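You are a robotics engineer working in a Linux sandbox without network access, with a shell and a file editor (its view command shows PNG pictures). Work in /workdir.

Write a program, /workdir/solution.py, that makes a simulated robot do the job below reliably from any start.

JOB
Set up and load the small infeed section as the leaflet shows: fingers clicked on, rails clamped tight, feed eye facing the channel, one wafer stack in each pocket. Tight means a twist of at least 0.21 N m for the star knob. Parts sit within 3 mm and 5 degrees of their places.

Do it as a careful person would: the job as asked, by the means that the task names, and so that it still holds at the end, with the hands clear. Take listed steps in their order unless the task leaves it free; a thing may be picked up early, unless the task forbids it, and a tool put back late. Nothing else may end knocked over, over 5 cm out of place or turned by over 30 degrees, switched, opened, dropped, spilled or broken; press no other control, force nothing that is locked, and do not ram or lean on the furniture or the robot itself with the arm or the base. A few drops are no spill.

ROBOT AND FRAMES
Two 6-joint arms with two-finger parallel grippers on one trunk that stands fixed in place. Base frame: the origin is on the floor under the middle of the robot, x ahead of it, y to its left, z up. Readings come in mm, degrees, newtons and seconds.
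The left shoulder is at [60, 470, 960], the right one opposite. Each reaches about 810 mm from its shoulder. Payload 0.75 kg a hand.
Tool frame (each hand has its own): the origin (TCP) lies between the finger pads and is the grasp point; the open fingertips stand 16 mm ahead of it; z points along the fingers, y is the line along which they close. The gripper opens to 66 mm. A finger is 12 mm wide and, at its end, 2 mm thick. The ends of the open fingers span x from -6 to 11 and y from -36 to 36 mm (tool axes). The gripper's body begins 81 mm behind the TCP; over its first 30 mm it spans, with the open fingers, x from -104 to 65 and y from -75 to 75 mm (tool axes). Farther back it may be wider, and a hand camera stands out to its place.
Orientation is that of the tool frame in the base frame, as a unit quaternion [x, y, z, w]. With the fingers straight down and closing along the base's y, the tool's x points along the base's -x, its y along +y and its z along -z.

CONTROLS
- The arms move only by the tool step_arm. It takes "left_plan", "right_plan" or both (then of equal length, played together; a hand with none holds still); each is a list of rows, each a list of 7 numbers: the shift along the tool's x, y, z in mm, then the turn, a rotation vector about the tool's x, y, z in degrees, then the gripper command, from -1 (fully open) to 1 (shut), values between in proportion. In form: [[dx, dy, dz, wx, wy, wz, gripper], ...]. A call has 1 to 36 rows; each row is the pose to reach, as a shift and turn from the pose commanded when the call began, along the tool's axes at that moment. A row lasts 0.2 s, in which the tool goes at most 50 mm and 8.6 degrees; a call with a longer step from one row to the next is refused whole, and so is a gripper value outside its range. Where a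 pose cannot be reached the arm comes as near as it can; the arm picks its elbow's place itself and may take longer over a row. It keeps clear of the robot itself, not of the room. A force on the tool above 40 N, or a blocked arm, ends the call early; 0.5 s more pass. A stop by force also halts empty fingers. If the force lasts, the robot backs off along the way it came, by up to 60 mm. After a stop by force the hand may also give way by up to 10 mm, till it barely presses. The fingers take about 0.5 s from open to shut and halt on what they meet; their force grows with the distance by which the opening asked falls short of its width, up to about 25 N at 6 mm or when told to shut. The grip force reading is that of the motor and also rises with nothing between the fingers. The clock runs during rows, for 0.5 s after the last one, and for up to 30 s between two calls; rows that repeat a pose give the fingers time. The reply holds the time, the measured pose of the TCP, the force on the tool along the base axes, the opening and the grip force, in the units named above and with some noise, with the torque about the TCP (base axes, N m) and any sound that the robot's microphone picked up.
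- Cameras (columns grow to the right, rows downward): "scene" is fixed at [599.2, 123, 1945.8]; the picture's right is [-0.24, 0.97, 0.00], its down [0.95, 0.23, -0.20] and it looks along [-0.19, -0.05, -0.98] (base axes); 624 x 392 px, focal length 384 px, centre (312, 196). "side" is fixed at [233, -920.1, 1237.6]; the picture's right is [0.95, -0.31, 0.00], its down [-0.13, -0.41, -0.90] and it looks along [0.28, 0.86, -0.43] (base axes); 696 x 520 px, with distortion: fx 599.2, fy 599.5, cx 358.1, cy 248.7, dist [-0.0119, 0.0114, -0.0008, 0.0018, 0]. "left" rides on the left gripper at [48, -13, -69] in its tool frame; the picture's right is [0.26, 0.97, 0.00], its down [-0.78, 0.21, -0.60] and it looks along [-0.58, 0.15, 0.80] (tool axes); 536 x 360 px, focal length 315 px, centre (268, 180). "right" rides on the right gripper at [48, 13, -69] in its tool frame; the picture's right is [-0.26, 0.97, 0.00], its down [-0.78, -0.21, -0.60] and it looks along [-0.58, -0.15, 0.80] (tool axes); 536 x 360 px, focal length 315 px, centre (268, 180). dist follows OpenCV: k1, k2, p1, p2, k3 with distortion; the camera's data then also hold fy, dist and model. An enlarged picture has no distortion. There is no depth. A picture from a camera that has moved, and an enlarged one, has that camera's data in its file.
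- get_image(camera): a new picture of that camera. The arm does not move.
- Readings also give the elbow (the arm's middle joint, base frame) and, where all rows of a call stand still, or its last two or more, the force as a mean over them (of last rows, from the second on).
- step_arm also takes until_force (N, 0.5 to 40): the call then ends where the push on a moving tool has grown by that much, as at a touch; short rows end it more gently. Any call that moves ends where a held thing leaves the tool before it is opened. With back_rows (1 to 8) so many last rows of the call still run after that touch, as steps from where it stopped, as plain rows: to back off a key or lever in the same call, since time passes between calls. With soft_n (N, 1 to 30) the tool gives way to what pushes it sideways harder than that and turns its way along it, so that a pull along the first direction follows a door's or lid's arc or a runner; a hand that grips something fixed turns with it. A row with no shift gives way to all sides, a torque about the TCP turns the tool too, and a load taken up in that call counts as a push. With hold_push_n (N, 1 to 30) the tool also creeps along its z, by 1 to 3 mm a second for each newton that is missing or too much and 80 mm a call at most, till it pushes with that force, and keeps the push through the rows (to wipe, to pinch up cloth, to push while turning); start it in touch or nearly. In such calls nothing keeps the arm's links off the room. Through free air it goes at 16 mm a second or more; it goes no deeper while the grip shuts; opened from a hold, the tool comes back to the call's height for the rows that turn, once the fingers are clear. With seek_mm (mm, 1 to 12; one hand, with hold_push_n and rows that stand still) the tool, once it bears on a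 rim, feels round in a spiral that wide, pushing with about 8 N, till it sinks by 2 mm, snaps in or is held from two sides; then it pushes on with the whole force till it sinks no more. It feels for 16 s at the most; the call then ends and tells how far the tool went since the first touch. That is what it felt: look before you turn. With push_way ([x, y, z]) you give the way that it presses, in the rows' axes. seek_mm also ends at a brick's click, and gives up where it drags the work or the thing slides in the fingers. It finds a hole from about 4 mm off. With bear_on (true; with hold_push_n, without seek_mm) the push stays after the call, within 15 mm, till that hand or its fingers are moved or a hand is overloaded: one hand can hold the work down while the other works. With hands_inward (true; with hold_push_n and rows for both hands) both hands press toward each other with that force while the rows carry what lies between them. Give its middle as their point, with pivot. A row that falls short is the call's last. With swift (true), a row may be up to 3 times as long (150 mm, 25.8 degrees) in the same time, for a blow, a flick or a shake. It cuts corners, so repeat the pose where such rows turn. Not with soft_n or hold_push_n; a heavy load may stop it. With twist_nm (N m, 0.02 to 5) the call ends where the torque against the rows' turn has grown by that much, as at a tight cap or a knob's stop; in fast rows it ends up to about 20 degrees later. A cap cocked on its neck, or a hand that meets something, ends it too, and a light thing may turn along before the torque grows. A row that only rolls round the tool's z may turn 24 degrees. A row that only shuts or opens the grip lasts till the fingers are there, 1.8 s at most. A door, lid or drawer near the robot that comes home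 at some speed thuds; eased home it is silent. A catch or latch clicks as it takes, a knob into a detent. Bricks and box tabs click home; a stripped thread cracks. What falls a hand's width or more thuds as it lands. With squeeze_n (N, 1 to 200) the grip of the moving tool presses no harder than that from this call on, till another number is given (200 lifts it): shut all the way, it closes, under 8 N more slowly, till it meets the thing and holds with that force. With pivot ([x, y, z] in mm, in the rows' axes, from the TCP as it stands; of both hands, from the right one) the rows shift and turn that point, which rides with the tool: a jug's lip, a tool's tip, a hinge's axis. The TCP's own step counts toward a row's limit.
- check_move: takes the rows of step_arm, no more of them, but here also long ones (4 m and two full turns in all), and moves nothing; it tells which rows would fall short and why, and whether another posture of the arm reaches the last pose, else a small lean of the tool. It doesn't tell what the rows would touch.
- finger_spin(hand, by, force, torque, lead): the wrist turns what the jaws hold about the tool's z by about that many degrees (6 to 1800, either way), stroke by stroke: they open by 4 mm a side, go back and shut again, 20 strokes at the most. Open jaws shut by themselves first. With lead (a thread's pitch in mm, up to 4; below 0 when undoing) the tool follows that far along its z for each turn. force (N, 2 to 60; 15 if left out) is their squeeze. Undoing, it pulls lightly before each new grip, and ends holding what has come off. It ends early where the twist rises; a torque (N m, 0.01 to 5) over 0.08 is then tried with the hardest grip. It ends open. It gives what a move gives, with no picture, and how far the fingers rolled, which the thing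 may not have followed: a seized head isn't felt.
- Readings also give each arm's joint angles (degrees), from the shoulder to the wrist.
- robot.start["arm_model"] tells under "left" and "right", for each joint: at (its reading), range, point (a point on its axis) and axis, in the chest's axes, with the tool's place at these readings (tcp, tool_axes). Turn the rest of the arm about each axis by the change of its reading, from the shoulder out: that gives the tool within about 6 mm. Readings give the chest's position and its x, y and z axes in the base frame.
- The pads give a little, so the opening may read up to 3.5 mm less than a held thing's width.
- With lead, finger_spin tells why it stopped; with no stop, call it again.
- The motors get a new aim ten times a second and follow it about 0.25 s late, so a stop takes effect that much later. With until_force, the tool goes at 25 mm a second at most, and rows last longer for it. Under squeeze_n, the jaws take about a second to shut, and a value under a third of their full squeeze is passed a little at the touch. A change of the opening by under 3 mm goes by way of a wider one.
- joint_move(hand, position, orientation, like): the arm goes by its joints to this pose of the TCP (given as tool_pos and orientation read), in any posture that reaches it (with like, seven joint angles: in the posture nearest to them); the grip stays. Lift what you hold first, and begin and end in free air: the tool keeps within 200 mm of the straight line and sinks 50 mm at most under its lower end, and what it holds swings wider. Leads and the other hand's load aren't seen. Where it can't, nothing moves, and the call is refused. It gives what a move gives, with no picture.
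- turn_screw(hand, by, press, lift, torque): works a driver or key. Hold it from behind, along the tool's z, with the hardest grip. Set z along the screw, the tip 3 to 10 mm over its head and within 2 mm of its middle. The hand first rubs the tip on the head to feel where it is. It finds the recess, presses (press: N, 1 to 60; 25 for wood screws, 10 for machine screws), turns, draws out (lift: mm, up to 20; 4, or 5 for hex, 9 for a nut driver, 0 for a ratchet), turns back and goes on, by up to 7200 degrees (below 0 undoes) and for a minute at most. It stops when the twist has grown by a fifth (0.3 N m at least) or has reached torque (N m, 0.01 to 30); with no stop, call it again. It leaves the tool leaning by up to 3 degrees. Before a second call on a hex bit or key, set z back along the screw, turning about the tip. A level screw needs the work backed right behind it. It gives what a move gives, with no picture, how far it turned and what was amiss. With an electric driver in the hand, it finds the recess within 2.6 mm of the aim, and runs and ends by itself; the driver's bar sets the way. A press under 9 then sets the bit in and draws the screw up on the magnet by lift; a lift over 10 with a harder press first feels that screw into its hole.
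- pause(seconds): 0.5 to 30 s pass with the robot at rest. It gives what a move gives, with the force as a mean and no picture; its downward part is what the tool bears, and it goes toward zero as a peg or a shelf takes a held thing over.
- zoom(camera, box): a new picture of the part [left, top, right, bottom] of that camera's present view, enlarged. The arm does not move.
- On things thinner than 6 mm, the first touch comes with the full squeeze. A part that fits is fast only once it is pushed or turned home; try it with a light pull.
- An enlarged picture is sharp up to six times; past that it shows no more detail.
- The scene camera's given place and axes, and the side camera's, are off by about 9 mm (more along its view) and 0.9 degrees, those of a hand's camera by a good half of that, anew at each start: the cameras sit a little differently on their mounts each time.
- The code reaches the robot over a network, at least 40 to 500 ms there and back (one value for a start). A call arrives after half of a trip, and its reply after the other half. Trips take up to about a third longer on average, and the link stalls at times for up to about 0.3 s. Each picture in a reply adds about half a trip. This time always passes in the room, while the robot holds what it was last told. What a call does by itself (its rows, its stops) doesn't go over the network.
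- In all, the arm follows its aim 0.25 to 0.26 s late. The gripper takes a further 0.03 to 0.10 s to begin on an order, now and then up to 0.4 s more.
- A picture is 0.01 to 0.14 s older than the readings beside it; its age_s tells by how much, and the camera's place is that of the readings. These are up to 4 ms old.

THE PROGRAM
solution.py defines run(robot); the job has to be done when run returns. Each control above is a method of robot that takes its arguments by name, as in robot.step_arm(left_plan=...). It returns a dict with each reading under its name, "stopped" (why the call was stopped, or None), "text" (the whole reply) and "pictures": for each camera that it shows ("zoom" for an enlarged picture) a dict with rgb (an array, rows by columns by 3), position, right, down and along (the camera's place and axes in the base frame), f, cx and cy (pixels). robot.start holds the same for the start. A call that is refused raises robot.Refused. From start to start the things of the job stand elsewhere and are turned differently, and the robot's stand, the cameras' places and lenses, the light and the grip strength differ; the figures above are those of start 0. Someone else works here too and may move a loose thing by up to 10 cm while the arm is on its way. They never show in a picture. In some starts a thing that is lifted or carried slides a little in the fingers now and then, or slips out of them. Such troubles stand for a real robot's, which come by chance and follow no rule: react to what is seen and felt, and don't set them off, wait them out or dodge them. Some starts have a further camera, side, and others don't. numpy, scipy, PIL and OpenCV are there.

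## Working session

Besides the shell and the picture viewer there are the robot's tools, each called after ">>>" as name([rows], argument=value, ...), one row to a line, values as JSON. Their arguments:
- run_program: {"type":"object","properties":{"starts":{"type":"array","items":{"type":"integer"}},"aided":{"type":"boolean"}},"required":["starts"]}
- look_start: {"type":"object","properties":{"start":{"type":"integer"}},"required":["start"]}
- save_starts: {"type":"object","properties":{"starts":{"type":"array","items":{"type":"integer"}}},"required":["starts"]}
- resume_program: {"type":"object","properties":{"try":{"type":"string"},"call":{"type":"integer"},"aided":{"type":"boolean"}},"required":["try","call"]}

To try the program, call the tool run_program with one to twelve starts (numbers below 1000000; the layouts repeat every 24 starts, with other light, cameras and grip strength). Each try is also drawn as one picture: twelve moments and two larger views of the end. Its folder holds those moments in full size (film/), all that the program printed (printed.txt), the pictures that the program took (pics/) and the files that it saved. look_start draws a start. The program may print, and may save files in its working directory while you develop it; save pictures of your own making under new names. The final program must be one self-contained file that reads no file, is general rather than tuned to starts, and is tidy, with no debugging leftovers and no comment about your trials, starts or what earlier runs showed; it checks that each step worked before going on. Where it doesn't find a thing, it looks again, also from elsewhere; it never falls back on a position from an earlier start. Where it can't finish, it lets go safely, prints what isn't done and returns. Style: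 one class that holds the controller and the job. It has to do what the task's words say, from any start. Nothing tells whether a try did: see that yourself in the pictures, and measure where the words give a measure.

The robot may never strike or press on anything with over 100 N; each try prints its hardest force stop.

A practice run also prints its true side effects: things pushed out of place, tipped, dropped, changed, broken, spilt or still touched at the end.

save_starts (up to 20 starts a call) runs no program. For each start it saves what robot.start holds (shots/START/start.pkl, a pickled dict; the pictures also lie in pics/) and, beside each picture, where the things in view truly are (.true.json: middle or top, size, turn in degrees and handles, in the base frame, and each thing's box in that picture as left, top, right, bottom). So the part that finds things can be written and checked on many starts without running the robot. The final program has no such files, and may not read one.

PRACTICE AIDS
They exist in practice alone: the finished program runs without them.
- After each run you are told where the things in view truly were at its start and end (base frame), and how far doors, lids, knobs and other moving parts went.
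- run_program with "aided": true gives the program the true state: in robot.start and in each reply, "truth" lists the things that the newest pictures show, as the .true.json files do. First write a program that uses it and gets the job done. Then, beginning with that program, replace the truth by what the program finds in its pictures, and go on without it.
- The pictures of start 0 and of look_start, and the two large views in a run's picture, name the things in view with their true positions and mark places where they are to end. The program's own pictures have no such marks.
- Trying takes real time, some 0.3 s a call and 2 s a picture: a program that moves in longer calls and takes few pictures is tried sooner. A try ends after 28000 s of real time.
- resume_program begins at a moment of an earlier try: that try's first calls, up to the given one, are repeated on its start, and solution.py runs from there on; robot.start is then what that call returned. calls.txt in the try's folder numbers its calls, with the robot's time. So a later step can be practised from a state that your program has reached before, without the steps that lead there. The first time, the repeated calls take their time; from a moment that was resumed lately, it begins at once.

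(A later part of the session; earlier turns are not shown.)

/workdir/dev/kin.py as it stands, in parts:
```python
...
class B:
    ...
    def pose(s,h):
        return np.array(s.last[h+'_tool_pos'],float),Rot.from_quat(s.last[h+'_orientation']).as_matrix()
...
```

>>> resume_program(try="028_start0", call=318, aided=true)

```text
start 0: the program ran to its end; ended at 1256 s after 224 calls; force stops 0; side effects: clip eye is still touched; picture: runs/030_start0/film.png
truly, at the start (base frame, mm): short guide rail middle [377.0, -34.0, 749.0], turned -94.0 degrees; short guide rail middle [459.0, 10.0, 749.0], turned -90.0 degrees; small wafer stack middle [578.0, -315.0, 764.0], turned -43.0 degrees; small wafer stack middle [478.0, -369.0, 764.0], turned 111.0 degrees; small wafer stack middle [448.0, -478.0, 764.0], turned -47.0 degrees; small wafer stack middle [405.0, -347.0, 764.0], turned -89.0 degrees; small wafer stack middle [774.0, -312.0, 764.0], turned -152.0 degrees; small wafer stack middle [673.0, -373.0, 764.0], turned -14.0 degrees; pusher finger middle [655.0, 353.0, 764.0], turned -80.0 degrees; pusher finger middle [517.0, 495.0, 764.0], turned 12.0 degrees; pusher finger middle [747.0, 413.0, 764.0], turned 25.0 degrees; pusher finger middle [694.0, 295.0, 764.0], turned 61.0 degrees; pusher finger middle [378.0, 474.0, 764.0], turned -145.0 degrees; pusher finger middle [387.0, 337.0, 764.0], turned 129.0 degrees; pusher finger middle [520.0, 16.0, 764.0], turned 68.0 degrees; star knob middle [373.0, 389.0, 753.0], turned 138.0 degrees
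truly, at the end (base frame, mm): short guide rail middle [652.0, 29.0, 795.0], turned -90.0 degrees; short guide rail middle [559.0, 30.0, 795.0], turned -90.0 degrees; small wafer stack middle [578.0, -315.0, 764.0], turned -43.0 degrees; small wafer stack middle [478.0, -369.0, 764.0], turned 111.0 degrees; small wafer stack middle [448.0, -478.0, 764.0], turned -47.0 degrees; small wafer stack middle [405.0, -347.0, 764.0], turned -89.0 degrees; small wafer stack middle [774.0, -312.0, 764.0], turned -152.0 degrees; small wafer stack middle [673.0, -373.0, 764.0], turned -14.0 degrees; pusher finger middle [605.0, 108.0, 795.0], turned -90.0 degrees; pusher finger middle [605.0, 30.0, 795.0], turned -90.0 degrees; pusher finger middle [605.0, 186.0, 795.0], turned -90.0 degrees; pusher finger middle [605.0, 264.0, 795.0], turned 89.0 degrees; pusher finger middle [605.0, -126.0, 795.0], turned -90.0 degrees; pusher finger middle [605.0, -48.0, 795.0], turned -90.0 degrees; pusher finger middle [605.0, -204.0, 795.0], turned -90.0 degrees; star knob middle [373.0, 389.0, 753.0], turned 138.0 degrees
```

```bash
cd /workdir && cat > lg.sh <<'E'
#!/bin/bash
# lg.sh run [grep -v pattern] : compact log
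sed 's/array//g; s/np.float64//g; s/  */ /g; s/\[ /[/g; s/ \]/]/g; s/merit //; s/ sup [0-9.]* n [0-9]*//; s/; the commanded pose.*//; s/^CHECKPOINT.*\] /CP /' /workdir/runs/$1/out.txt | grep -v "${2:-^zzz}" | cut -c1-165
E
chmod +x lg.sh; ./lg.sh 030_start0 'withdraw\|locate.*rail\|held.*TRUE' | head -90
```

```text
RESUMED /workdir/runs/028_start0/cp_318.pkl
CP 318 731.1
 take [332 769] [(39.9, 24.9, ([0.9, 0.1, -1.6, 0. , -0. , 0.2])), (40.9, 25.0, ([0.4, 0.1, -0.5, 0.1, 0. , 0.]))]
 bed v004 False 0.84 50 local [1.64 -1.28 -1.54] learnt [0. 0. 0.]
 bed v006 False 0.81 32 local [-0.13 0.14 0.43] learnt [0. 0. 0.]
 rub 0.7 (([0.4, -0.4, 13.1]), -1.6) (([0.7, 0.6, 12.5]), -1.8) -> (([-0.9, -0.7, 5.1]), -3.9) (([-0.5, 0.4, 7.5]), -2.5)
 rub 0.7 (([1.2, -1. , 1.2]), -0.7) (([1. , 0.1, 2.]), -1.5) -> (([1. , -1.2, 1.4]), -1.5) (([0.3, -0.3, 0.]), -1.7)
 lower [348 806] True (([-0.2, -0.2, 35.2]), -5.1) (([0.4, 0.7, 36.1]), -1.9) -> (([1. , -1.2, 1.4]), -1.5) (([0.3, -0.3, 0.]), -1.7)
 ! [349 807] ['heard: pop']
CP 356 818.0
 locate v009 r finger True 0.83 [607.2 -200.7 796.4] yaw -90.6 tilt 0.4 moved [0.2 -0.2 1.4] TRUE d [2.2 3.3 -0.6] -0.6 t0 OFF [-0.2 0.2 1.8] yaw 179.1 tilt 0.4
 ! [367 844] ['heard: snap']
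 click [368 845] True 1 [-0.6 -0.2 0.8] [-11.0, -4.9, 4.5] pops 1
CP 369 847.4
 take [388 890] [(39.9, 25.6, ([-1.1, 1.5, -1.7, -0.3, -0.2, 0.2])), (39.9, 25.2, ([-0.5, 0.4, -1. , -0.1, -0.1, 0.2]))]
 bed v013 False 1.00 46 local [0.38 -0.16 0.11] learnt [0. 0. 0.]
 bed v015 False 0.85 53 local [0.18 -0.7 0.13] learnt [0. 0. 0.]
 lower [399 910] True (([0.3, -0.2, 34.]), -1.4) (([-0.5, 0. , 34.4]), -5.1) -> (([0.8, -0.5, 1.5]), -0.1) (([0.6, -0.1, 0.6]), 1.9)
CP 405 919.0
 locate v018 l eye True 0.92 [425.3 408.2 756.1] yaw 13.9 tilt 0.2 moved [-0.2 1.6 -0.1] [0. 0. -0.76 -0.77] 
 ROUTE [409 933] eye [425. 408. 756.] left tilt 5 head 14 w 27.4 [0. 0. 7.] -> None [376. -6. 756.] tilt 5 head -90 [0.03 0.11]
 locate v019 l eye True 0.98 [425.7 407.1 756.2] yaw 14.2 tilt 0.2 moved [0.4 -1.1 0.1] [0. 0. -1.35 -1.37] 
 take [418 956] [(26.9, 25.1, ([-0.1, 0.5, -0.2, -0.1, 0. , 0.1]))]
 lower [421 966] True (([-1.2, -1.1, 12.7]), -1.7) -> (([0.2, -0.6, -0.9]), 0.4)
 ROUTE [423 969] eye [376. -6. 756.] right tilt 50 head 125 w 33.2 [2. 2. 14.] -> 0 [690. -7. 819.] tilt 64 head 35 [6.5 26.76]
 locate v020 r eye True 0.54 [375.2 -5.6 756.1] yaw -88.6 tilt 0.1 moved [-1. 0.8 0.4] [1.4 -0.6 -1.35 -1.37] 
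 take [430 991] [(32.5, 25.0, ([0.2, -0.9, -0.5, 0.3, -0.1, -0.2]))]
 held v021 32.5 0.84 [0.7 -0.6 -2.6 -0.2 -0.5 0.5] 0.92 [0.8 -0.4 -3.8 -1.1 1. 0.9] 
 bed v022 False 0.74 27 local [0.08 -0.17 0.05] learnt [0. 0. 0.]
#### PRINT Trying again: the right hand's grip has to be planned anew
CP 433 997.9
 lower [437 1011] True (([1.8, 1.3, 14.9]), -2.5) -> (([1.8, 1.1, 1.6]), 0.8)
 ROUTE [439 1014] eye [426. 34. 756.] right tilt 50 head 95 w 33.2 [2. 2. 14.] -> 0 [690. -7. 819.] tilt 64 head 35 [6.42 26.76]
 locate v023 r eye True 0.67 [428.1 36.1 756.1] yaw -119.9 tilt 0.1 moved [1.9 2.5 0.4] [2.8 -1.2 -1.35 -1.37] 
 take [444 1024] [(32.5, 24.8, ([-1.7, -1. , -0.7, 0.4, 0. , -0.1]))]
 held v024 32.5 0.87 [0.7 -0.4 -2.3 -0.1 -0.8 0.5] 0.89 [0.9 -0.3 -2.8 -0.5 -1.2 0.3] 
 bed v025 False 0.69 29 local [-0.03 0.06 0.1] learnt [0. 0. 0.]
#### PRINT Trying again: the right hand's grip has to be planned anew
CP 447 1030.7
 rub 0.7 (([2.2, 0.6, 2.9]), -0.2) -> (([2.2, 1. , 3.]), -0.7)
 rub 1.6 (([2.2, 1. , 3.]), -0.7) -> (([2.1, 0.8, 3.]), -0.8)
 lower [453 1050] False (([3.9, -0.1, 12.]), -3.7) -> (([2.1, 0.8, 3.]), -0.8)
 ROUTE [455 1054] eye [376. 84. 756.] right tilt 50 head 95 w 33.2 [2. 2. 14.] -> 0 [690. -7. 819.] tilt 64 head 35 [6.41 26.76]
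 locate v026 r eye True 0.66 [378.8 87.2 756.4] yaw -120.0 tilt 0.1 moved [2.5 3.6 0.6] [4.2 -1.8 -1.35 -1.37] 
 take [463 1069] [(32.5, 24.8, ([-0.5, -1.1, -0.4, 0.2, -0.2, -0.3]))]
 held v027 32.5 0.84 [-0.3 -0.6 -3.3 -0.3 1. 0.6] 0.91 [0.2 -0.3 -4.3 -0.7 0.9 0.8] 
 bed v028 True 0.82 83 local [-1.05 -0.67 -0.01] learnt [-0.17 -0.13 -0.22]
#### PRINT Trying again: the right hand's grip has to be planned anew
CP 466 1074.8
 rub 0.7 (([0.8, 0.7, 2.9]), 0.4) -> (([2.2, 1.1, 3.6]), -1.0)
 rub 1.6 (([2.2, 1.1, 3.6]), -1.0) -> (([2.7, 1.5, 3.1]), -1.6)
 lower [471 1095] False (([1.6, 1.6, 15.1]), -1.7) -> (([2.7, 1.5, 3.1]), -1.6)
 locate v030 r stack True 0.74 [408.5 -344.9 763.9] yaw 92.5 tilt 2.3 moved [0.2 -0.6 0.3] TRUE d [3.5 2.1 -0.1] 1.5 t0 
 locate v031 r stack True 0.82 [482. -367.3 763.3] yaw 113.7 tilt 2.2 moved [1.7 -0.9 -0.3] TRUE d [4. 1.7 -0.7] 2.7 t0 
 locate v032 r stack True 0.91 [580.8 -312.9 764.2] yaw 137.2 tilt 1.5 moved [0.5 -0.6 0.6] TRUE d [2.8 2.1 0.2] 0.2 t0 
 locate v033 r stack True 0.93 [675.5 -370.3 764.] yaw 165.1 tilt 2.0 moved [-0.8 -0. 0.4] TRUE d [2.5 2.7 0.] -0.9 t0 
 scan v029 [479 1106] right [605. -486. 1057.] missing [0, 0, 4, 0, 2] cpu 4.3
 locate v035 r knob True 0.88 [450.7 305.7 753.1] yaw 34.3 tilt 2.9 moved [0.4 0.1 0.4] 
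 scan v034 [482 1117] right [470. -177. 1065.] missing [0, 0, 3, 0, 2] cpu 1.6
 locate v037 l knob True 0.82 [480.8 362.7 753.8] yaw 48.0 tilt 1.3 moved [0.5 -0.9 1.2] 
 locate v038 l knob True 0.91 [620. 552.6 752.5] yaw 32.5 tilt 2.0 moved [-0.3 -1. -0.2] 
 scan v036 [487 1128] left [360. 507. 1056.] missing [0, 0, 1, 0, 2] cpu 2.0
 scan v039 [489 1136] left [520. 489. 1061.] missing [0, 0, 1, 0, 2] cpu 0.1
 locate v041 l knob True 0.87 [373.8 391. 753.4] yaw 35.4 tilt 0.7 moved [-0.5 -0.7 0.7] TRUE d [0.8 2. 0.4] 0.2 t0 
 scan v040 [492 1139] left [481. 472. 1067.] missing [0, 0, 0, 0, 2] cpu 1.4
 locate v043 r stack True 0.89 [452.3 -475.5 764.4] yaw 131.6 tilt 3.0 moved [-0. 0.8 0.7] TRUE d [4.3 2.5 0.4] -1.4 t0 
 locate v044 r stack True 0.82 [777.2 -306.8 763.6] yaw 29.3 tilt 2.0 moved [-1.1 -0.5 -0.1] TRUE d [3.2 5.2 -0.4] 1.3 t0 
 scan v042 [497 1149] right [374. -380. 1061.] missing [0, 0, 0, 0, 0] cpu 1.8
 locate v045 r stack True 0.92 [409.3 -344.4 764.5] yaw 89.7 tilt 2.9 moved [0.8 0.6 0.6] TRUE d [4.3 2.6 0.5] -1.3 t0 
 locate v046 r stack True 0.89 [480.6 -366.9 764.4] yaw 110.5 tilt 1.7 moved [-1.3 0.4 1.1] TRUE d [2.6 2.1 0.4] -0.5 t0 
 locate v047 l knob True 0.99 [482. 362.3 752.5] yaw 48.0 tilt 8.3 moved [1.2 -0.5 -1.4] 
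 locate v048 r stack True 0.92 [776.1 -307.4 763.7] yaw 29.5 tilt 0.4 moved [-1.1 -0.6 0.2] TRUE d [2.1 4.6 -0.3] 1.5 t0 
 ROUTE [511 1180] eye [386. 54. 756.] right tilt 50 head 95 w 33.2 [2. 2. 14.] -> 0 [690. -7. 819.] tilt 64 head 35 [6.45 26.84]
 locate v049 r eye True 0.69 [389.4 57.9 756.] yaw -120.1 tilt 0.1 moved [3.1 4.2 0.2] [5.6 -2.4 -1.35 -1.37] 
 take [521 1204] [(32.5, 24.8, ([-0.7, 0. , -0.1, -0. , -0.3, -0.2]))]
 held v050 32.5 0.83 [-0.2 -0.5 -3.5 -0.2 1.2 0.6] 0.89 [0.7 -0.3 -4.2 -0.2 -1.5 0.1] 
 bed v051 True 0.78 65 local [-0.11 0.01 0.33] learnt [0.02 0.01 0.12]
#### PRINT Trying again: the right hand's grip has to be planned anew
CP 524 1210.7
 rub 0.7 (([2.4, 1. , 3.1]), -2.3) -> (([1.9, 0.4, 3.2]), -1.0)
 rub 1.6 (([1.9, 0.4, 3.2]), -1.0) -> (([1.8, 0.1, 3.2]), 1.3)
 lower [530 1231] False (([0.9, 1.3, 11.8]), -4.6) -> (([1.8, 0.1, 3.2]), 1.3)
 ROUTE [532 1234] eye [386. 53. 756.] right tilt 50 head 95 w 33.2 [2. 2. 14.] -> 0 [690. -7. 819.] tilt 64 head 35 [6.45 26.84]
 locate v052 r eye True 0.66 [388.5 56.5 756.2] yaw -120.1 tilt 0.1 moved [2.4 3.1 0.5] [7. -3. -1.35 -1.37] 
 take [539 1248] [(32.5, 24.7, ([-0.9, -0.6, 0.1, -0.3, -0.1, 0.1]))]
 held v053 32.5 0.78 [0.4 -0.6 -3. -0. 1.2 0.1] 0.90 [0.8 -0. -3.9 1.5 1.3 1.6] 
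 bed v054 False 0.00 0 local [-0. -0. -0.] learnt [0. 0. 0.]
#### PRINT Trying again: the right hand's grip has to be planned anew
Traceback (most recent call last):
 File "solution.py", line 2076, in run
```

```bash
cd /workdir && ls && wc -l src/*.py && cat mk.sh lg.sh
```

```text
dev
lg.sh
mk.sh
old
pics
runs
shots
show.sh
solution.py
src
start0
tmp
tools_m.py
   181 src/a_geometry.py
   151 src/b2_parts.py
   113 src/b_arm.py
   188 src/c_vision.py
   164 src/cc_finding.py
   119 src/cd_planning.py
   307 src/d_control.py
   211 src/e1_survey.py
   108 src/e2_choosing.py
   243 src/e3_handling.py
   160 src/e4_job.py
    12 src/f_run.py
  1957 total
#!/bin/bash
# usage: mk.sh [dev files...]  -> solution.py   (no args: the final program)
cd /workdir
if [ $# -eq 0 ]; then set -- src/f_run.py; fi
cat src/a_geometry.py src/b_arm.py src/b2_parts.py src/c_vision.py src/cc_finding.py src/cd_planning.py src/d*.py src/e*.py "$@" > solution.py 2>/dev/null
python -c "compile(open('solution.py').read(),'s','exec')"
#!/bin/bash
# lg.sh run [grep -v pattern] : compact log
sed 's/array//g; s/np.float64//g; s/  */ /g; s/\[ /[/g; s/ \]/]/g; s/merit //; s/ sup [0-9.]* n [0-9]*//; s/; the commanded pose.*//; s/^CHECKPOINT.*\] /CP /' /workdir/runs/$1/out.txt | grep -v "${2:-^zzz}" | cut -c1-165
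```

```bash
cd /workdir && cat src/a_geometry.py src/b_arm.py src/b2_parts.py
```

```text
"""Sets up and loads the small infeed section with two soft arms and their hand cameras.

Lengths are in mm and angles in degrees. A pose is a 4 x 4 matrix; a small change of a pose is a
6-vector (shift, rotation vector) in that pose's own axes.
"""
import copy
import functools
import itertools
import re
from types import SimpleNamespace

import cv2
import numpy as np
from scipy.optimize import linear_sum_assignment
from scipy.spatial import ConvexHull
from scipy.spatial.transform import Rotation

RAD = np.pi / 180
UP = np.array([0.0, 0.0, 1.0])


# ---------------------------------------------------------------------------- poses

def unit(v):
    return v / np.maximum(np.linalg.norm(v, axis=-1, keepdims=True), 1e-9)


def wrap(angle, period=360.0):
    return (angle + period / 2) % period - period / 2


def shift(x=0.0, y=0.0, z=0.0):
    pose = np.eye(4)
    pose[:3, 3] = x, y, z
    return pose


def turn(axis, angle):
    i, j = {"x": (1, 2), "y": (2, 0), "z": (0, 1)}[axis]
    pose = np.eye(4)
    pose[i, i] = pose[j, j] = np.cos(angle * RAD)
    pose[j, i] = np.sin(angle * RAD)
    pose[i, j] = -pose[j, i]
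    return pose


def pose_of(position, axes):
    pose = shift(*position)
    pose[:3, :3] = axes[:3, :3]
    return pose


def lifted(pose, height):
    return shift(z=height - pose[2, 3]) @ pose


def inverse(pose):
    return pose_of(-pose[:3, :3].T @ pose[:3, 3], pose.T)


def apply(pose, points):
    return np.asarray(points, float) @ pose[:3, :3].T + pose[:3, 3]


def nudge(change):
    """The pose that a 6-vector stands for."""
    change = np.asarray(change, float)
    return pose_of(change[:3], cv2.Rodrigues(change[3:] * RAD)[0])


def between(start, end):
    """The 6-vector that leads from one pose to another."""
    step = inverse(start) @ end
    return np.r_[step[:3, 3], Rotation.from_matrix(step[:3, :3]).as_rotvec() / RAD]


def distance(start, end):
    """How far apart two poses are, with a degree counted as 4 mm."""
    move = between(start, end)
    return max(np.linalg.norm(move[:3]), 4 * np.linalg.norm(move[3:]))


def adjoint(pose):
    """Maps a small change in the axes of `pose` to the same change in its parent's axes."""
    matrix = np.zeros((6, 6))
    matrix[:3, :3] = matrix[3:, 3:] = pose[:3, :3]
    matrix[:3, 3:] = np.cross(pose[:3, 3], pose[:3, :3].T).T * RAD
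    return matrix


def spread(mm, degrees, about=None):
    """Covariance of a pose; `about` is the frame, seen from that pose, in which it is given."""
    cov = np.diag(np.r_[np.broadcast_to(mm, 3), np.broadcast_to(degrees, 3)] ** 2.0)
    return cov if about is None else adjoint(about) @ cov @ adjoint(about).T


def heading(vector):
    return np.arctan2(vector[1], vector[0]) / RAD


def angle_between(a, b):
    return np.arccos(np.clip(unit(a) @ unit(b), -1, 1)) / RAD


def is_near(pose, others):
    return any(np.linalg.norm(between(pose, other)) < 60 for other in others)


def nearest(poses, pose):
    """That one of the poses which is turned most like this one."""
    return max(poses, key=lambda other: (other[:3, :3] * pose[:3, :3]).sum())


# ---------------------------------------------------------------------------- shapes

def box(x, y, z):
    """Corners of a box; each side is a (low, high) pair or a half length."""
    spans = [(-side, side) if np.isscalar(side) else side for side in (x, y, z)]
    return np.array(list(itertools.product(*spans)), float)


def ring(radius, z, centre=(0, 0), count=24):
    angles = np.arange(count) * 2 * np.pi / count
    return np.c_[centre[0] + radius * np.cos(angles), centre[1] + radius * np.sin(angles), np.full(count, z)]


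def drum(radius, low, high, centre=(0, 0), count=24):
    return np.r_[ring(radius, low, centre, count), ring(radius, high, centre, count)]


def solid(corners, bevel=0.0, creases=True, drawn=True, rough=0.2):
    """A convex body, true to about `rough` mm.

    An edge is a row: both ends, both faces' normals, its bevel, and 1 if it shows as a crease.
    """
    hull = ConvexHull(corners)
    edges = []
    for face, others in enumerate(hull.neighbors if drawn else []):
        for corner, other in enumerate(others):
            normals = hull.equations[[face, other], :3]
            fold = angle_between(*normals)
            if other > face and fold > 1:
                ends = corners[np.delete(hull.simplices[face], corner)]
                edges.append(np.r_[ends.ravel(), normals.ravel(), bevel, creases and fold > 40])
    return SimpleNamespace(edges=np.reshape(edges, (-1, 14)), corners=[corners], rough=rough,
                           planes=[np.unique(hull.equations.round(5), axis=0)])


def outline(points, normal, closed=True):
    """A line that shows on a face with this normal."""
    pairs = zip(points, np.roll(points, -1, 0) if closed else points[1:])
    edges = np.array([np.r_[a, b, normal, normal, 0, 1] for a, b in pairs])
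    return SimpleNamespace(edges=edges, corners=[], planes=[], rough=0.2)


def rectangle(x, y, z):
    return box(x, y, (z, z))[[0, 2, 6, 4]]


def joined(*shapes):
    return SimpleNamespace(edges=np.concatenate([s.edges for s in shapes]), rough=max(s.rough for s in shapes),
                           corners=[c for s in shapes for c in s.corners],
                           planes=[p for s in shapes for p in s.planes])


def placed(shape, pose):
    edges, axes = shape.edges.copy(), pose[:3, :3]
    edges[:, :12] = (edges[:, :12].reshape(-1, 3) @ axes.T).reshape(-1, 12)
    edges[:, :6] += np.tile(pose[:3, 3], 2)
    return SimpleNamespace(edges=edges, corners=[apply(pose, c) for c in shape.corners], rough=shape.rough,
                           planes=[p @ inverse(pose) for p in shape.planes])


def skin(bodies, step):
    """Points about `step` apart along the edges of convex bodies, given by their corners."""
    edges = np.concatenate([solid(corners).edges for corners in bodies])
    points = np.concatenate([edges[:, :3], edges[:, 3:6], *(
        np.linspace(e[:3], e[3:6], int(np.linalg.norm(e[3:6] - e[:3]) / step) + 2) for e in edges)])
    return points[np.unique(np.rint(points / (0.35 * step)), axis=0, return_index=True)[1]]


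# ---------------------------------------------------------------------------- the arms

HANDS = {"left": -1, "right": 1}
JOINT_LIMITS = np.array([[-170, -98, 20, -168, 4, -164], [170, 69.9, 172, 168, 123, 164]])
JOINT_AXES = "zyyzyz"
LINKS = [shift(), shift(), shift(59.55, 0, 300), shift(z=300), shift(), shift(z=199.7)]
LINK_MASSES = [(0.0, (0, 0, 0)), (0.8, (10, 0, 200)), (0.32, (0, 0, 105)), (0.42, (0, 0, -50)), (0.12, (0, 0, 47)),
               (0.75, (-15, 0, -110))]
CAMERA_MOUNTS = {"left": nudge([47.9, -12.6, -69.4, -31.17, -23.99, 72.40]),
                 "right": nudge([47.6, 12.5, -70.1, -25.70, -33.37, 100.77])}
# Likely size of an arm's errors: its joints' zeros, their flex for each N m, the tool's pose, the camera's pose.
ERROR_SIZES = np.r_[1.2, 1.2, 1.2, 3, 3, 3, 0.01, 0.04, 0.1, 0.4, 0.5, 0.3, [1.2] * 3, [0.6] * 3, 3, 3, 6, [0.4] * 3]
PAD = np.array([3.0, 0.0, 8.0])  # the point between the jaws at which they hold best
GIVE = np.array([0.3, 0.27, 0.22, 2.0, 0.8, 2.0])  # degrees by which each joint yields to 1 N m


def shoulder(hand):
    return np.array([60.0, -470.0 * HANDS[hand], 960.0])


def link_frames(hand, joints):
    """The frame of each link; the last one is the tool's."""
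    frames = [shift(*shoulder(hand))]
    for link, axis, angle in zip(LINKS, JOINT_AXES, joints):
        frames.append(frames[-1] @ link @ turn(axis, angle * (HANDS[hand] if axis == "z" else 1)))
    return frames[1:]


def tool_pose(hand, joints):
    return link_frames(hand, joints)[-1]


def joints_for(hand, pose):
    """Joint angles, elbow up, for a tool pose or an array of them. Beyond reach, the arm points there stretched."""
    x, y, z = (pose[..., :3, 3] - LINKS[5][2, 3] * pose[..., :3, 2] - shoulder(hand)).T
    upper, fore, crank = np.linalg.norm(LINKS[2][:3, 3]), LINKS[3][2, 3], np.arctan2(*LINKS[2][[0, 2], 3])
    bend = np.arccos(np.clip((x * x + y * y + z * z - upper ** 2 - fore ** 2) / (2 * upper * fore), -1, 0.993))
    lean = np.arctan2(np.hypot(x, y), z) - np.arctan2(fore * np.sin(bend), upper + fore * np.cos(bend))
    swing, pitch = np.arctan2(y, x), lean + bend
    east, north, up = (pose[..., k, :3].T for k in range(3))
    out, side = np.cos(swing) * east + np.sin(swing) * north, np.cos(swing) * north - np.sin(swing) * east
    front, along = np.cos(pitch) * out - np.sin(pitch) * up, np.sin(pitch) * out + np.cos(pitch) * up
    return np.array([HANDS[hand] * swing, lean - crank, bend + crank, HANDS[hand] * np.arctan2(side[2], front[2]),
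                     np.arccos(np.clip(along[2], -1, 1)), HANDS[hand] * np.arctan2(along[1], -along[0])]).T / RAD


def joint_room(joints):
    """How far the joints are from their nearest limit."""
    return np.minimum(joints - JOINT_LIMITS[0], JOINT_LIMITS[1] - joints).min(-1)


def shakiness(joints):
    """From 0 to 1: near full stretch, the elbow comes to rest a little differently after each move."""
    return np.clip((52 - joints[..., 2]) / 32, 0, 1) ** 2


def joint_lines(hand, frames):
    axes = [HANDS[hand] * frame[:3, 2] if axis == "z" else frame[:3, 1] for frame, axis in zip(frames, JOINT_AXES)]
    return np.array([frame[:3, 3] for frame in frames]), np.array(axes)


def joint_rates(hand, joints):
    """The tool's shift and turn, in base axes, for one degree of each joint."""
    frames = link_frames(hand, joints)
    origins, axes = joint_lines(hand, frames)
    return np.r_[np.cross(axes, frames[-1][:3, 3] - origins).T * RAD, axes.T]


def weight_torques(hand, joints):
    frames = link_frames(hand, joints)
    origins, axes = joint_lines(hand, frames)
    masses = np.array([mass for mass, _ in LINK_MASSES])[:, None]
    moments = masses * [apply(frame, middle) for frame, (_, middle) in zip(frames, LINK_MASSES)]
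    levers = np.cumsum(moments[::-1], 0)[::-1] - np.cumsum(masses[::-1], 0)[::-1] * origins
    return (axes * np.cross(levers, -9.81e-3 * UP)).sum(1)


def dead_band(hand, joints):
    """A joint rests anywhere in a band round its command: the band's middle (the sag) and its half width."""
    torques = weight_torques(hand, joints)
    return (torques * [0, 0.184, 0.1, 0.7, 0.33, 0],
            np.array([0.13, 0.5 + 0.085 * abs(torques[1]), 0.37, 0.17, 0.24, 0.17]))


def jaw_lines(opening):
    """The jaws' edges that the hand's own camera sees, in the tool frame."""
    lines = ([[-17, 4.25, -28], [-1.5, -0.05, 14.9], [8.2, 0.07, 15.15]], [[8.2, 1.8, 15.15], [16.95, 20.55, -28]],
             [[-7.1, 4.3, -28], [2, 1.85, -2.5], [7.1, 4.3, -28]])
    return joined(*(outline((np.array(line) + [0, opening / 2, 0]) * [1, side, 1], -UP, False)
                    for line in lines for side in (-1, 1)))


def jaw_bodies(opening):
    blade = np.r_[rectangle((-1.5, 8.2), (0, 1.8), 15.2), rectangle((-17, 18), (4.2, 20.6), -28),
                  rectangle((-29, 21), (7.3, 26), -60)]
    knuckle = drum(10, 5, 27, (17.5, -47), 12)[:, [0, 2, 1]]
    return [(body + [0, opening / 2, 0]) * [1, side, 1] for body in (blade, knuckle) for side in (-1, 1)]


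def hand_points(hand, opening):
    """Points all over the hand, in the tool frame, for an opening or an array of them."""
    return (HAND + np.multiply.outer(np.asarray(opening) / 2, np.outer(JAW_SIDES, [0, 1, 0]))) * [1, HANDS[hand], 1]


JAW = np.r_[skin(jaw_bodies(0)[1::2], 9), skin([np.r_[rectangle((-1.5, 8.2), (0, 1.8), 15.2),
                                                      rectangle((-7, 11.6), (1.5, 8.4), 0)]], 5)]
PALM = skin([box((-28, 21), 75, (-96, -72)), box((-36, 16), 36, (-140, -96)), drum(35, -235, -140, count=8),
             apply(CAMERA_MOUNTS["right"], box(11.5, 8, (-17, -1.5))),
             apply(shift(-81, 0, -114.5) @ turn("y", 25), box(23, 22, 14))], 12)
HAND = np.r_[JAW, JAW * [1, -1, 1], PALM]
JAW_SIDES = np.repeat([1, -1, 0], [len(JAW), len(JAW), len(PALM)])


# ---------------------------------------------------------------------------- the bed and its parts

TABLE = 740.0
DECK = 45.6
PITCH = 78.0
STUDS = [(x, y) for x in (46.5, -46.5) for y in (156.0, -156.0)]
STUD_TOP = 73.6
THREAD = 1.25
KNOB_RISE = 7.9  # a knob that rests on its stud stands so much higher than a tight one
FREE_RUN = 2090.0  # degrees by which it then turns before it comes near the rail
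KNOB_OPENING = 42.0
SEATED, TIGHT = 0.22, 0.3  # N m at which a quick and a slow stroke on a knob end
RAIL_LANE = TABLE + 112  # the height at which a rail is carried
NOTCH = 360 / 14  # the jaws fit a knob again after this angle
POST = np.array([86.5, -39.1, 0.0])
PLATFORM = solid(box((-200, 180), 620, (800, 833)))
SHOULDERS = joined(*(solid(box(60, 60, (-130, 30)) + shoulder(hand)) for hand in HANDS))
FLIPS = [shift(), turn("x", 180), turn("y", 180), turn("z", 180)]
LENS = box((10.5, 10.5), 4.5, (2.5, 7.5))[:4]


def peg(x, y, low, high, taper):
    return np.r_[box(x, y, (low, high - 2 * taper)), rectangle(x - taper, y - taper, high)]


def bed_shape():
    """The bed; its origin lies on the table under its middle, and the channel runs along y."""
    pieces = [solid(box(73, 254, (0, 29.7)), creases=False), solid(box(10.9, 14.8, (0, 63.4)) + POST),
              solid(peg(2.7, 4.95, 63.4, 71.7, 1.15) + POST)]
    pieces += [solid(drum(3.95, DECK - 2, STUD_TOP, stud, 16), creases=False) for stud in STUDS]
    for side in (-1, 1):
        pieces += [solid(box((8.5, 74.9), 259.9, (32.2, DECK)) * [side, 1, 1]),
                   solid(box(73, (252, 259.9), (0, 32.2)) * [1, side, 1])]
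        pieces += [solid(box((70, 92.8), (197, 223), (0, 3.5)) * [side, end, 1], creases=False) for end in (-1, 1)]
        pieces += [solid(drum(5, 0, 9, (84 * side, y), 6), drawn=False) for y in (-210, 210)]
    for y in PITCH * np.arange(-3, 4):
        pieces += [outline(rectangle(7.5, (y - 13, y + 13), 30.7), UP),
                   solid(peg(2.95, 2.95, 30.7, 38.6, 1.3) + [0, y, 0])]
    return joined(*pieces)


def knob_shape():
    angles = np.array([-1, -0.5, -0.25, 0, 0.25, 0.5, 1]) * np.pi / 7
    radii = np.array([12, 13.7, 14.7, 15.1, 14.7, 13.7, 12])
    lobe = np.r_[np.c_[radii * np.cos(angles), radii * np.sin(angles)], [[0, 0]]]
    lobe = solid(np.array([[*point, z] for point in lobe for z in (2, 13)]), creases=False)
    lobe.edges = lobe.edges[np.minimum(lobe.edges[:, 0], lobe.edges[:, 3]) > 1]
    return joined(*(placed(lobe, turn("z", k * 360 / 7)) for k in range(7)), solid(drum(12.2, 2, 13), drawn=False),
                  solid(drum(9.15, -13, 3), creases=False))


def grip(at, yaw, tilt, width, cost=0.0, depth=8.0, askew=0.0):
    """A way to hold a part, in its frame: the pads meet at `at`, and the tool leans by `tilt` to point toward `yaw`."""
    pose = shift(*at) @ turn("z", yaw) @ turn("y", 180 - tilt) @ turn("x", askew) @ shift(-PAD[0], 0, -depth)
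    return SimpleNamespace(pose=pose, width=width, cost=cost)


def presses(kind):
    """Ways to press on a part's top with the lowest corner of the shut jaws, if need be short of its middle."""
    top = kind.rests[0][2, 3]
    return [SimpleNamespace(
        pose=turn("z", yaw) @ grip((-short, 0, top), 0, tilt, 0, depth=15.2).pose @ shift(-4.5 * np.sign(tilt)),
        width=0, cost=abs(tilt) / 15 + 3 * short)
        for yaw in range(0, 360, 6) for tilt in range(-69, 70, 3) for short in ((0, 3, 6, 9) if kind is EYE else (0,))]


def across(length, width, yaw):
    """How far the jaws must open for a rectangle when the tool points toward `yaw`."""
    return length * abs(np.sin(yaw * RAD)) + width * abs(np.cos(yaw * RAD))


def eye_grips():
    """The eye is held by two faces, or across two corners where its post is only just within reach."""
    faces = [(yaw, tilt, height, depth, cost) for yaw in (0, 90, 180, 270) for height, depth, cost, tilts in (
        (7, 8, 0, range(-50, 71, 5)), (10, 10, 1, range(-50, 71, 5)), (0, 8, 1, (-135, -90, -45, 45, 90, 135, 180)))
        for tilt in tilts]
    corners = [(180 + side * yaw, tilt, height, depth, cost + 0.2 * abs(yaw - 34)) for side in (-1, 1)
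               for yaw in (22, 28, 33, 35, 37, 39) for tilt in (40, 45, *np.arange(49, 71, 1.5))
               for height, depth, cost in ((7, 8, 5), (10, 10, 7), (12, 11.5, 11), (13, 13, 19))]
    return [grip((0, 0, height), yaw, tilt, across(18.8, 27.4, yaw), cost, depth)
            for yaw, tilt, height, depth, cost in faces + corners]


def kind_of(name, shape, tint, rests=(), **traits):
    """A kind of part.

    `turns` leave it the same, `looks` leave its outline so, and `rests` are how it may lie if fallen. The
    `rough_grips` only serve to fetch it from an awkward spot. At `clear` mm over its place it touches nothing, and
    down to `seat` it slides freely. Once there, it is seen within `leeway` mm of its place along each axis.
    """
    corners = np.concatenate(shape.corners)
    usual = dict(face=shape, turns=FLIPS[:1], looks=traits.get("turns", FLIPS[:1]), yaws=range(0, 180, 15),
                 rough_grips=[], squeeze=200, clicks=False, leeway=(3.5, 3.5, 4))
    return SimpleNamespace(
        name=name, shape=shape, tint=tint, points=skin([corners], 8), radius=np.linalg.norm(corners, axis=1).max(),
        rests=[shift(z=-apply(rest, corners)[:, 2].min()) @ rest for rest in (shift(), *rests)], **{**usual, **traits})


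BED = bed_shape()
BED_BULK = joined(solid(box(74.9, 259.9, (0, DECK))), solid(box(10.9, 14.8, (0, 63.4)) + POST))
PARTS_ROOM = solid(box(2000, 2000, (0, TABLE + 52)))  # what the parts may fill as long as they aren't found
LEAFLET_ROOM = solid(np.r_[rectangle((90, 400), 340, 0), rectangle((230, 400), 340, 270)])  # likewise, the leaflet
LEAFLET = kind_of("leaflet", placed(solid(box(1.5, 210.5, 149), rough=1.5), turn("y", 30)), "pale",
                  yaws=range(-12, 13, 2))
LEAFLET_STAND = solid(np.r_[rectangle((-82, 160), 218, -134), rectangle((74, 82), 218, 136)])
FINGER = kind_of(
    "finger", joined(solid(box(12, 7.5, (-24.4, -12.4)), 0.5), solid(box(5, 7.5, (-12.4, 24.4)), 1.0)), "pale",
    places=[shift(0, PITCH * k, 55.1) @ turn("z", 90) for k in (0, -1, 1, -2, 2, -3, 3)],
    grips=[grip((0, 0, height), yaw, tilt, across(10, 15, yaw), cost, depth) for yaw in (0, 90)
           for tilt in range(-60, 61, 5) for height, depth, cost in ((12, 8, 0), (17, 8, 1), (12, 11.5, 2))],
    rough_grips=[grip((0, 0, height), yaw, tilt, across(10, 15, yaw), 2 + 0.1 * abs(wrap(yaw, 90)), 11.5)
                 for yaw in range(0, 180, 10) for tilt in range(-60, 61, 4) for height in (14, 20)],
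    turns=FLIPS[::3], rests=[turn("x", 90), turn("x", -90), turn("y", 100.8), turn("y", -100.8)],
    clear=19, seat=3.5, clicks=True)
RAIL = kind_of(
    "rail", joined(solid(box(250, 20, 9)), *(outline(ring(4.8, 9, (x, 0)), UP) for x in (-156, 156))), "pale",
    places=[shift(x, 0, DECK + 9) @ turn("z", 90) for x in (46.5, -46.5)],
    grips=[grip((x, 0, 3.5), yaw, tilt, 40 + 0.3 * abs(askew), 1.5 * abs(askew) + 2 * (x < 150), askew=askew)
           for x in (117, 195, 225, 242) for yaw in (0, 180) for tilt in range(-30, 61, 5)
           for askew in (0, -3, 3, -6, 6, -9, 9)],
    yaws=np.arange(78, 103, 1.5), face=solid(box(250, 20, (8.8, 9)), creases=False), clear=33, seat=-0.5,
    leeway=(7, 3.5, 3))
KNOB = kind_of(
    "knob", knob_shape(), "dark", places=[shift(*stud, DECK + 31) for stud in STUDS],
    grips=[grip((0, 0, 7), yaw, tilt, 29.5) for yaw in (90, 270)
           for tilt in (*range(-50, 61, 5), -150, -135, -120, -90, 90, 120, 135, 150, 180)],
    rough_grips=[grip((0, 0, 10), yaw, tilt, 30, 2, 11.5) for yaw in (90, 103, 270, 283) for tilt in range(-60, 61, 3)],
    turns=[turn("z", k * 360 / 7) for k in range(7)], yaws=range(0, 50, 10),
    rests=[turn("y", 180), turn("y", -90), turn("y", -71.5), turn("z", 180) @ turn("y", -90),
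           turn("z", 180) @ turn("y", -71.5)], clear=KNOB_RISE + 6.5, seat=KNOB_RISE - 0.5, leeway=(3, 3, KNOB_RISE + 3))
EYE = kind_of(
    "eye", solid(box(9.25, 13.7, 16.1), 1.0), "blue", places=[shift(*POST[:2], 79.5) @ turn("z", 180)],
    grips=eye_grips(), looks=FLIPS, rests=[turn("x", 90), turn("y", -90)],
    rough_grips=[grip((0, 0, 11), yaw, tilt, across(18.8, 27.4, yaw), 2 + 0.1 * abs(wrap(yaw, 90)), 11)
                 for yaw in range(0, 360, 10) for tilt in range(-60, 61, 4)],
    clear=13, seat=3.5, clicks=True, leeway=(5, 5, 7))
STACK = kind_of(
    "stack", solid(drum(24, -25.7, 25.7)[:, [2, 0, 1]], creases=False, rough=0.6), "pale",
    places=[shift(0, PITCH * k, DECK + 22.6) @ turn("z", 90) for k in (0.5, -0.5, 1.5, -1.5, 2.5, -2.5)],
    grips=[grip((0, 0, 18), 90, 0, 52, 1, 11),
           *(grip((x, 0, 1), 0, tilt, 48.4, 1 + abs(x) / 8, 11) for tilt in range(-60, 61, 5) for x in (-8, 0, 8))],
    rough_grips=[grip((0, 0, 8), 90, 0, 52),
                 *(grip((0, 0, 19), 90 + yaw, 0, 52 + 0.4 * abs(yaw) + 0.2 * abs(askew), 5, 11, askew)
                   for yaw in (-14, -7, 0, 7, 14) for askew in (-12, 0, 12)),
                 *(grip((x, 0, 3), yaw, tilt, 48.4 + 0.4 * abs(yaw), 3 + abs(yaw) / 5, 11)
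                   for x in (-16, 0, 16) for yaw in (-15, 0, 15) for tilt in range(-60, 61, 5))],
    turns=[flip @ turn("x", roll) for flip in FLIPS[::3] for roll in range(0, 360, 6)], rests=[turn("y", 90)],
    looks=FLIPS[::3], squeeze=6.5, clear=38, seat=0.8, leeway=(2.7, 7, 4))
KINDS = [FINGER, RAIL, KNOB, EYE, STACK]
```

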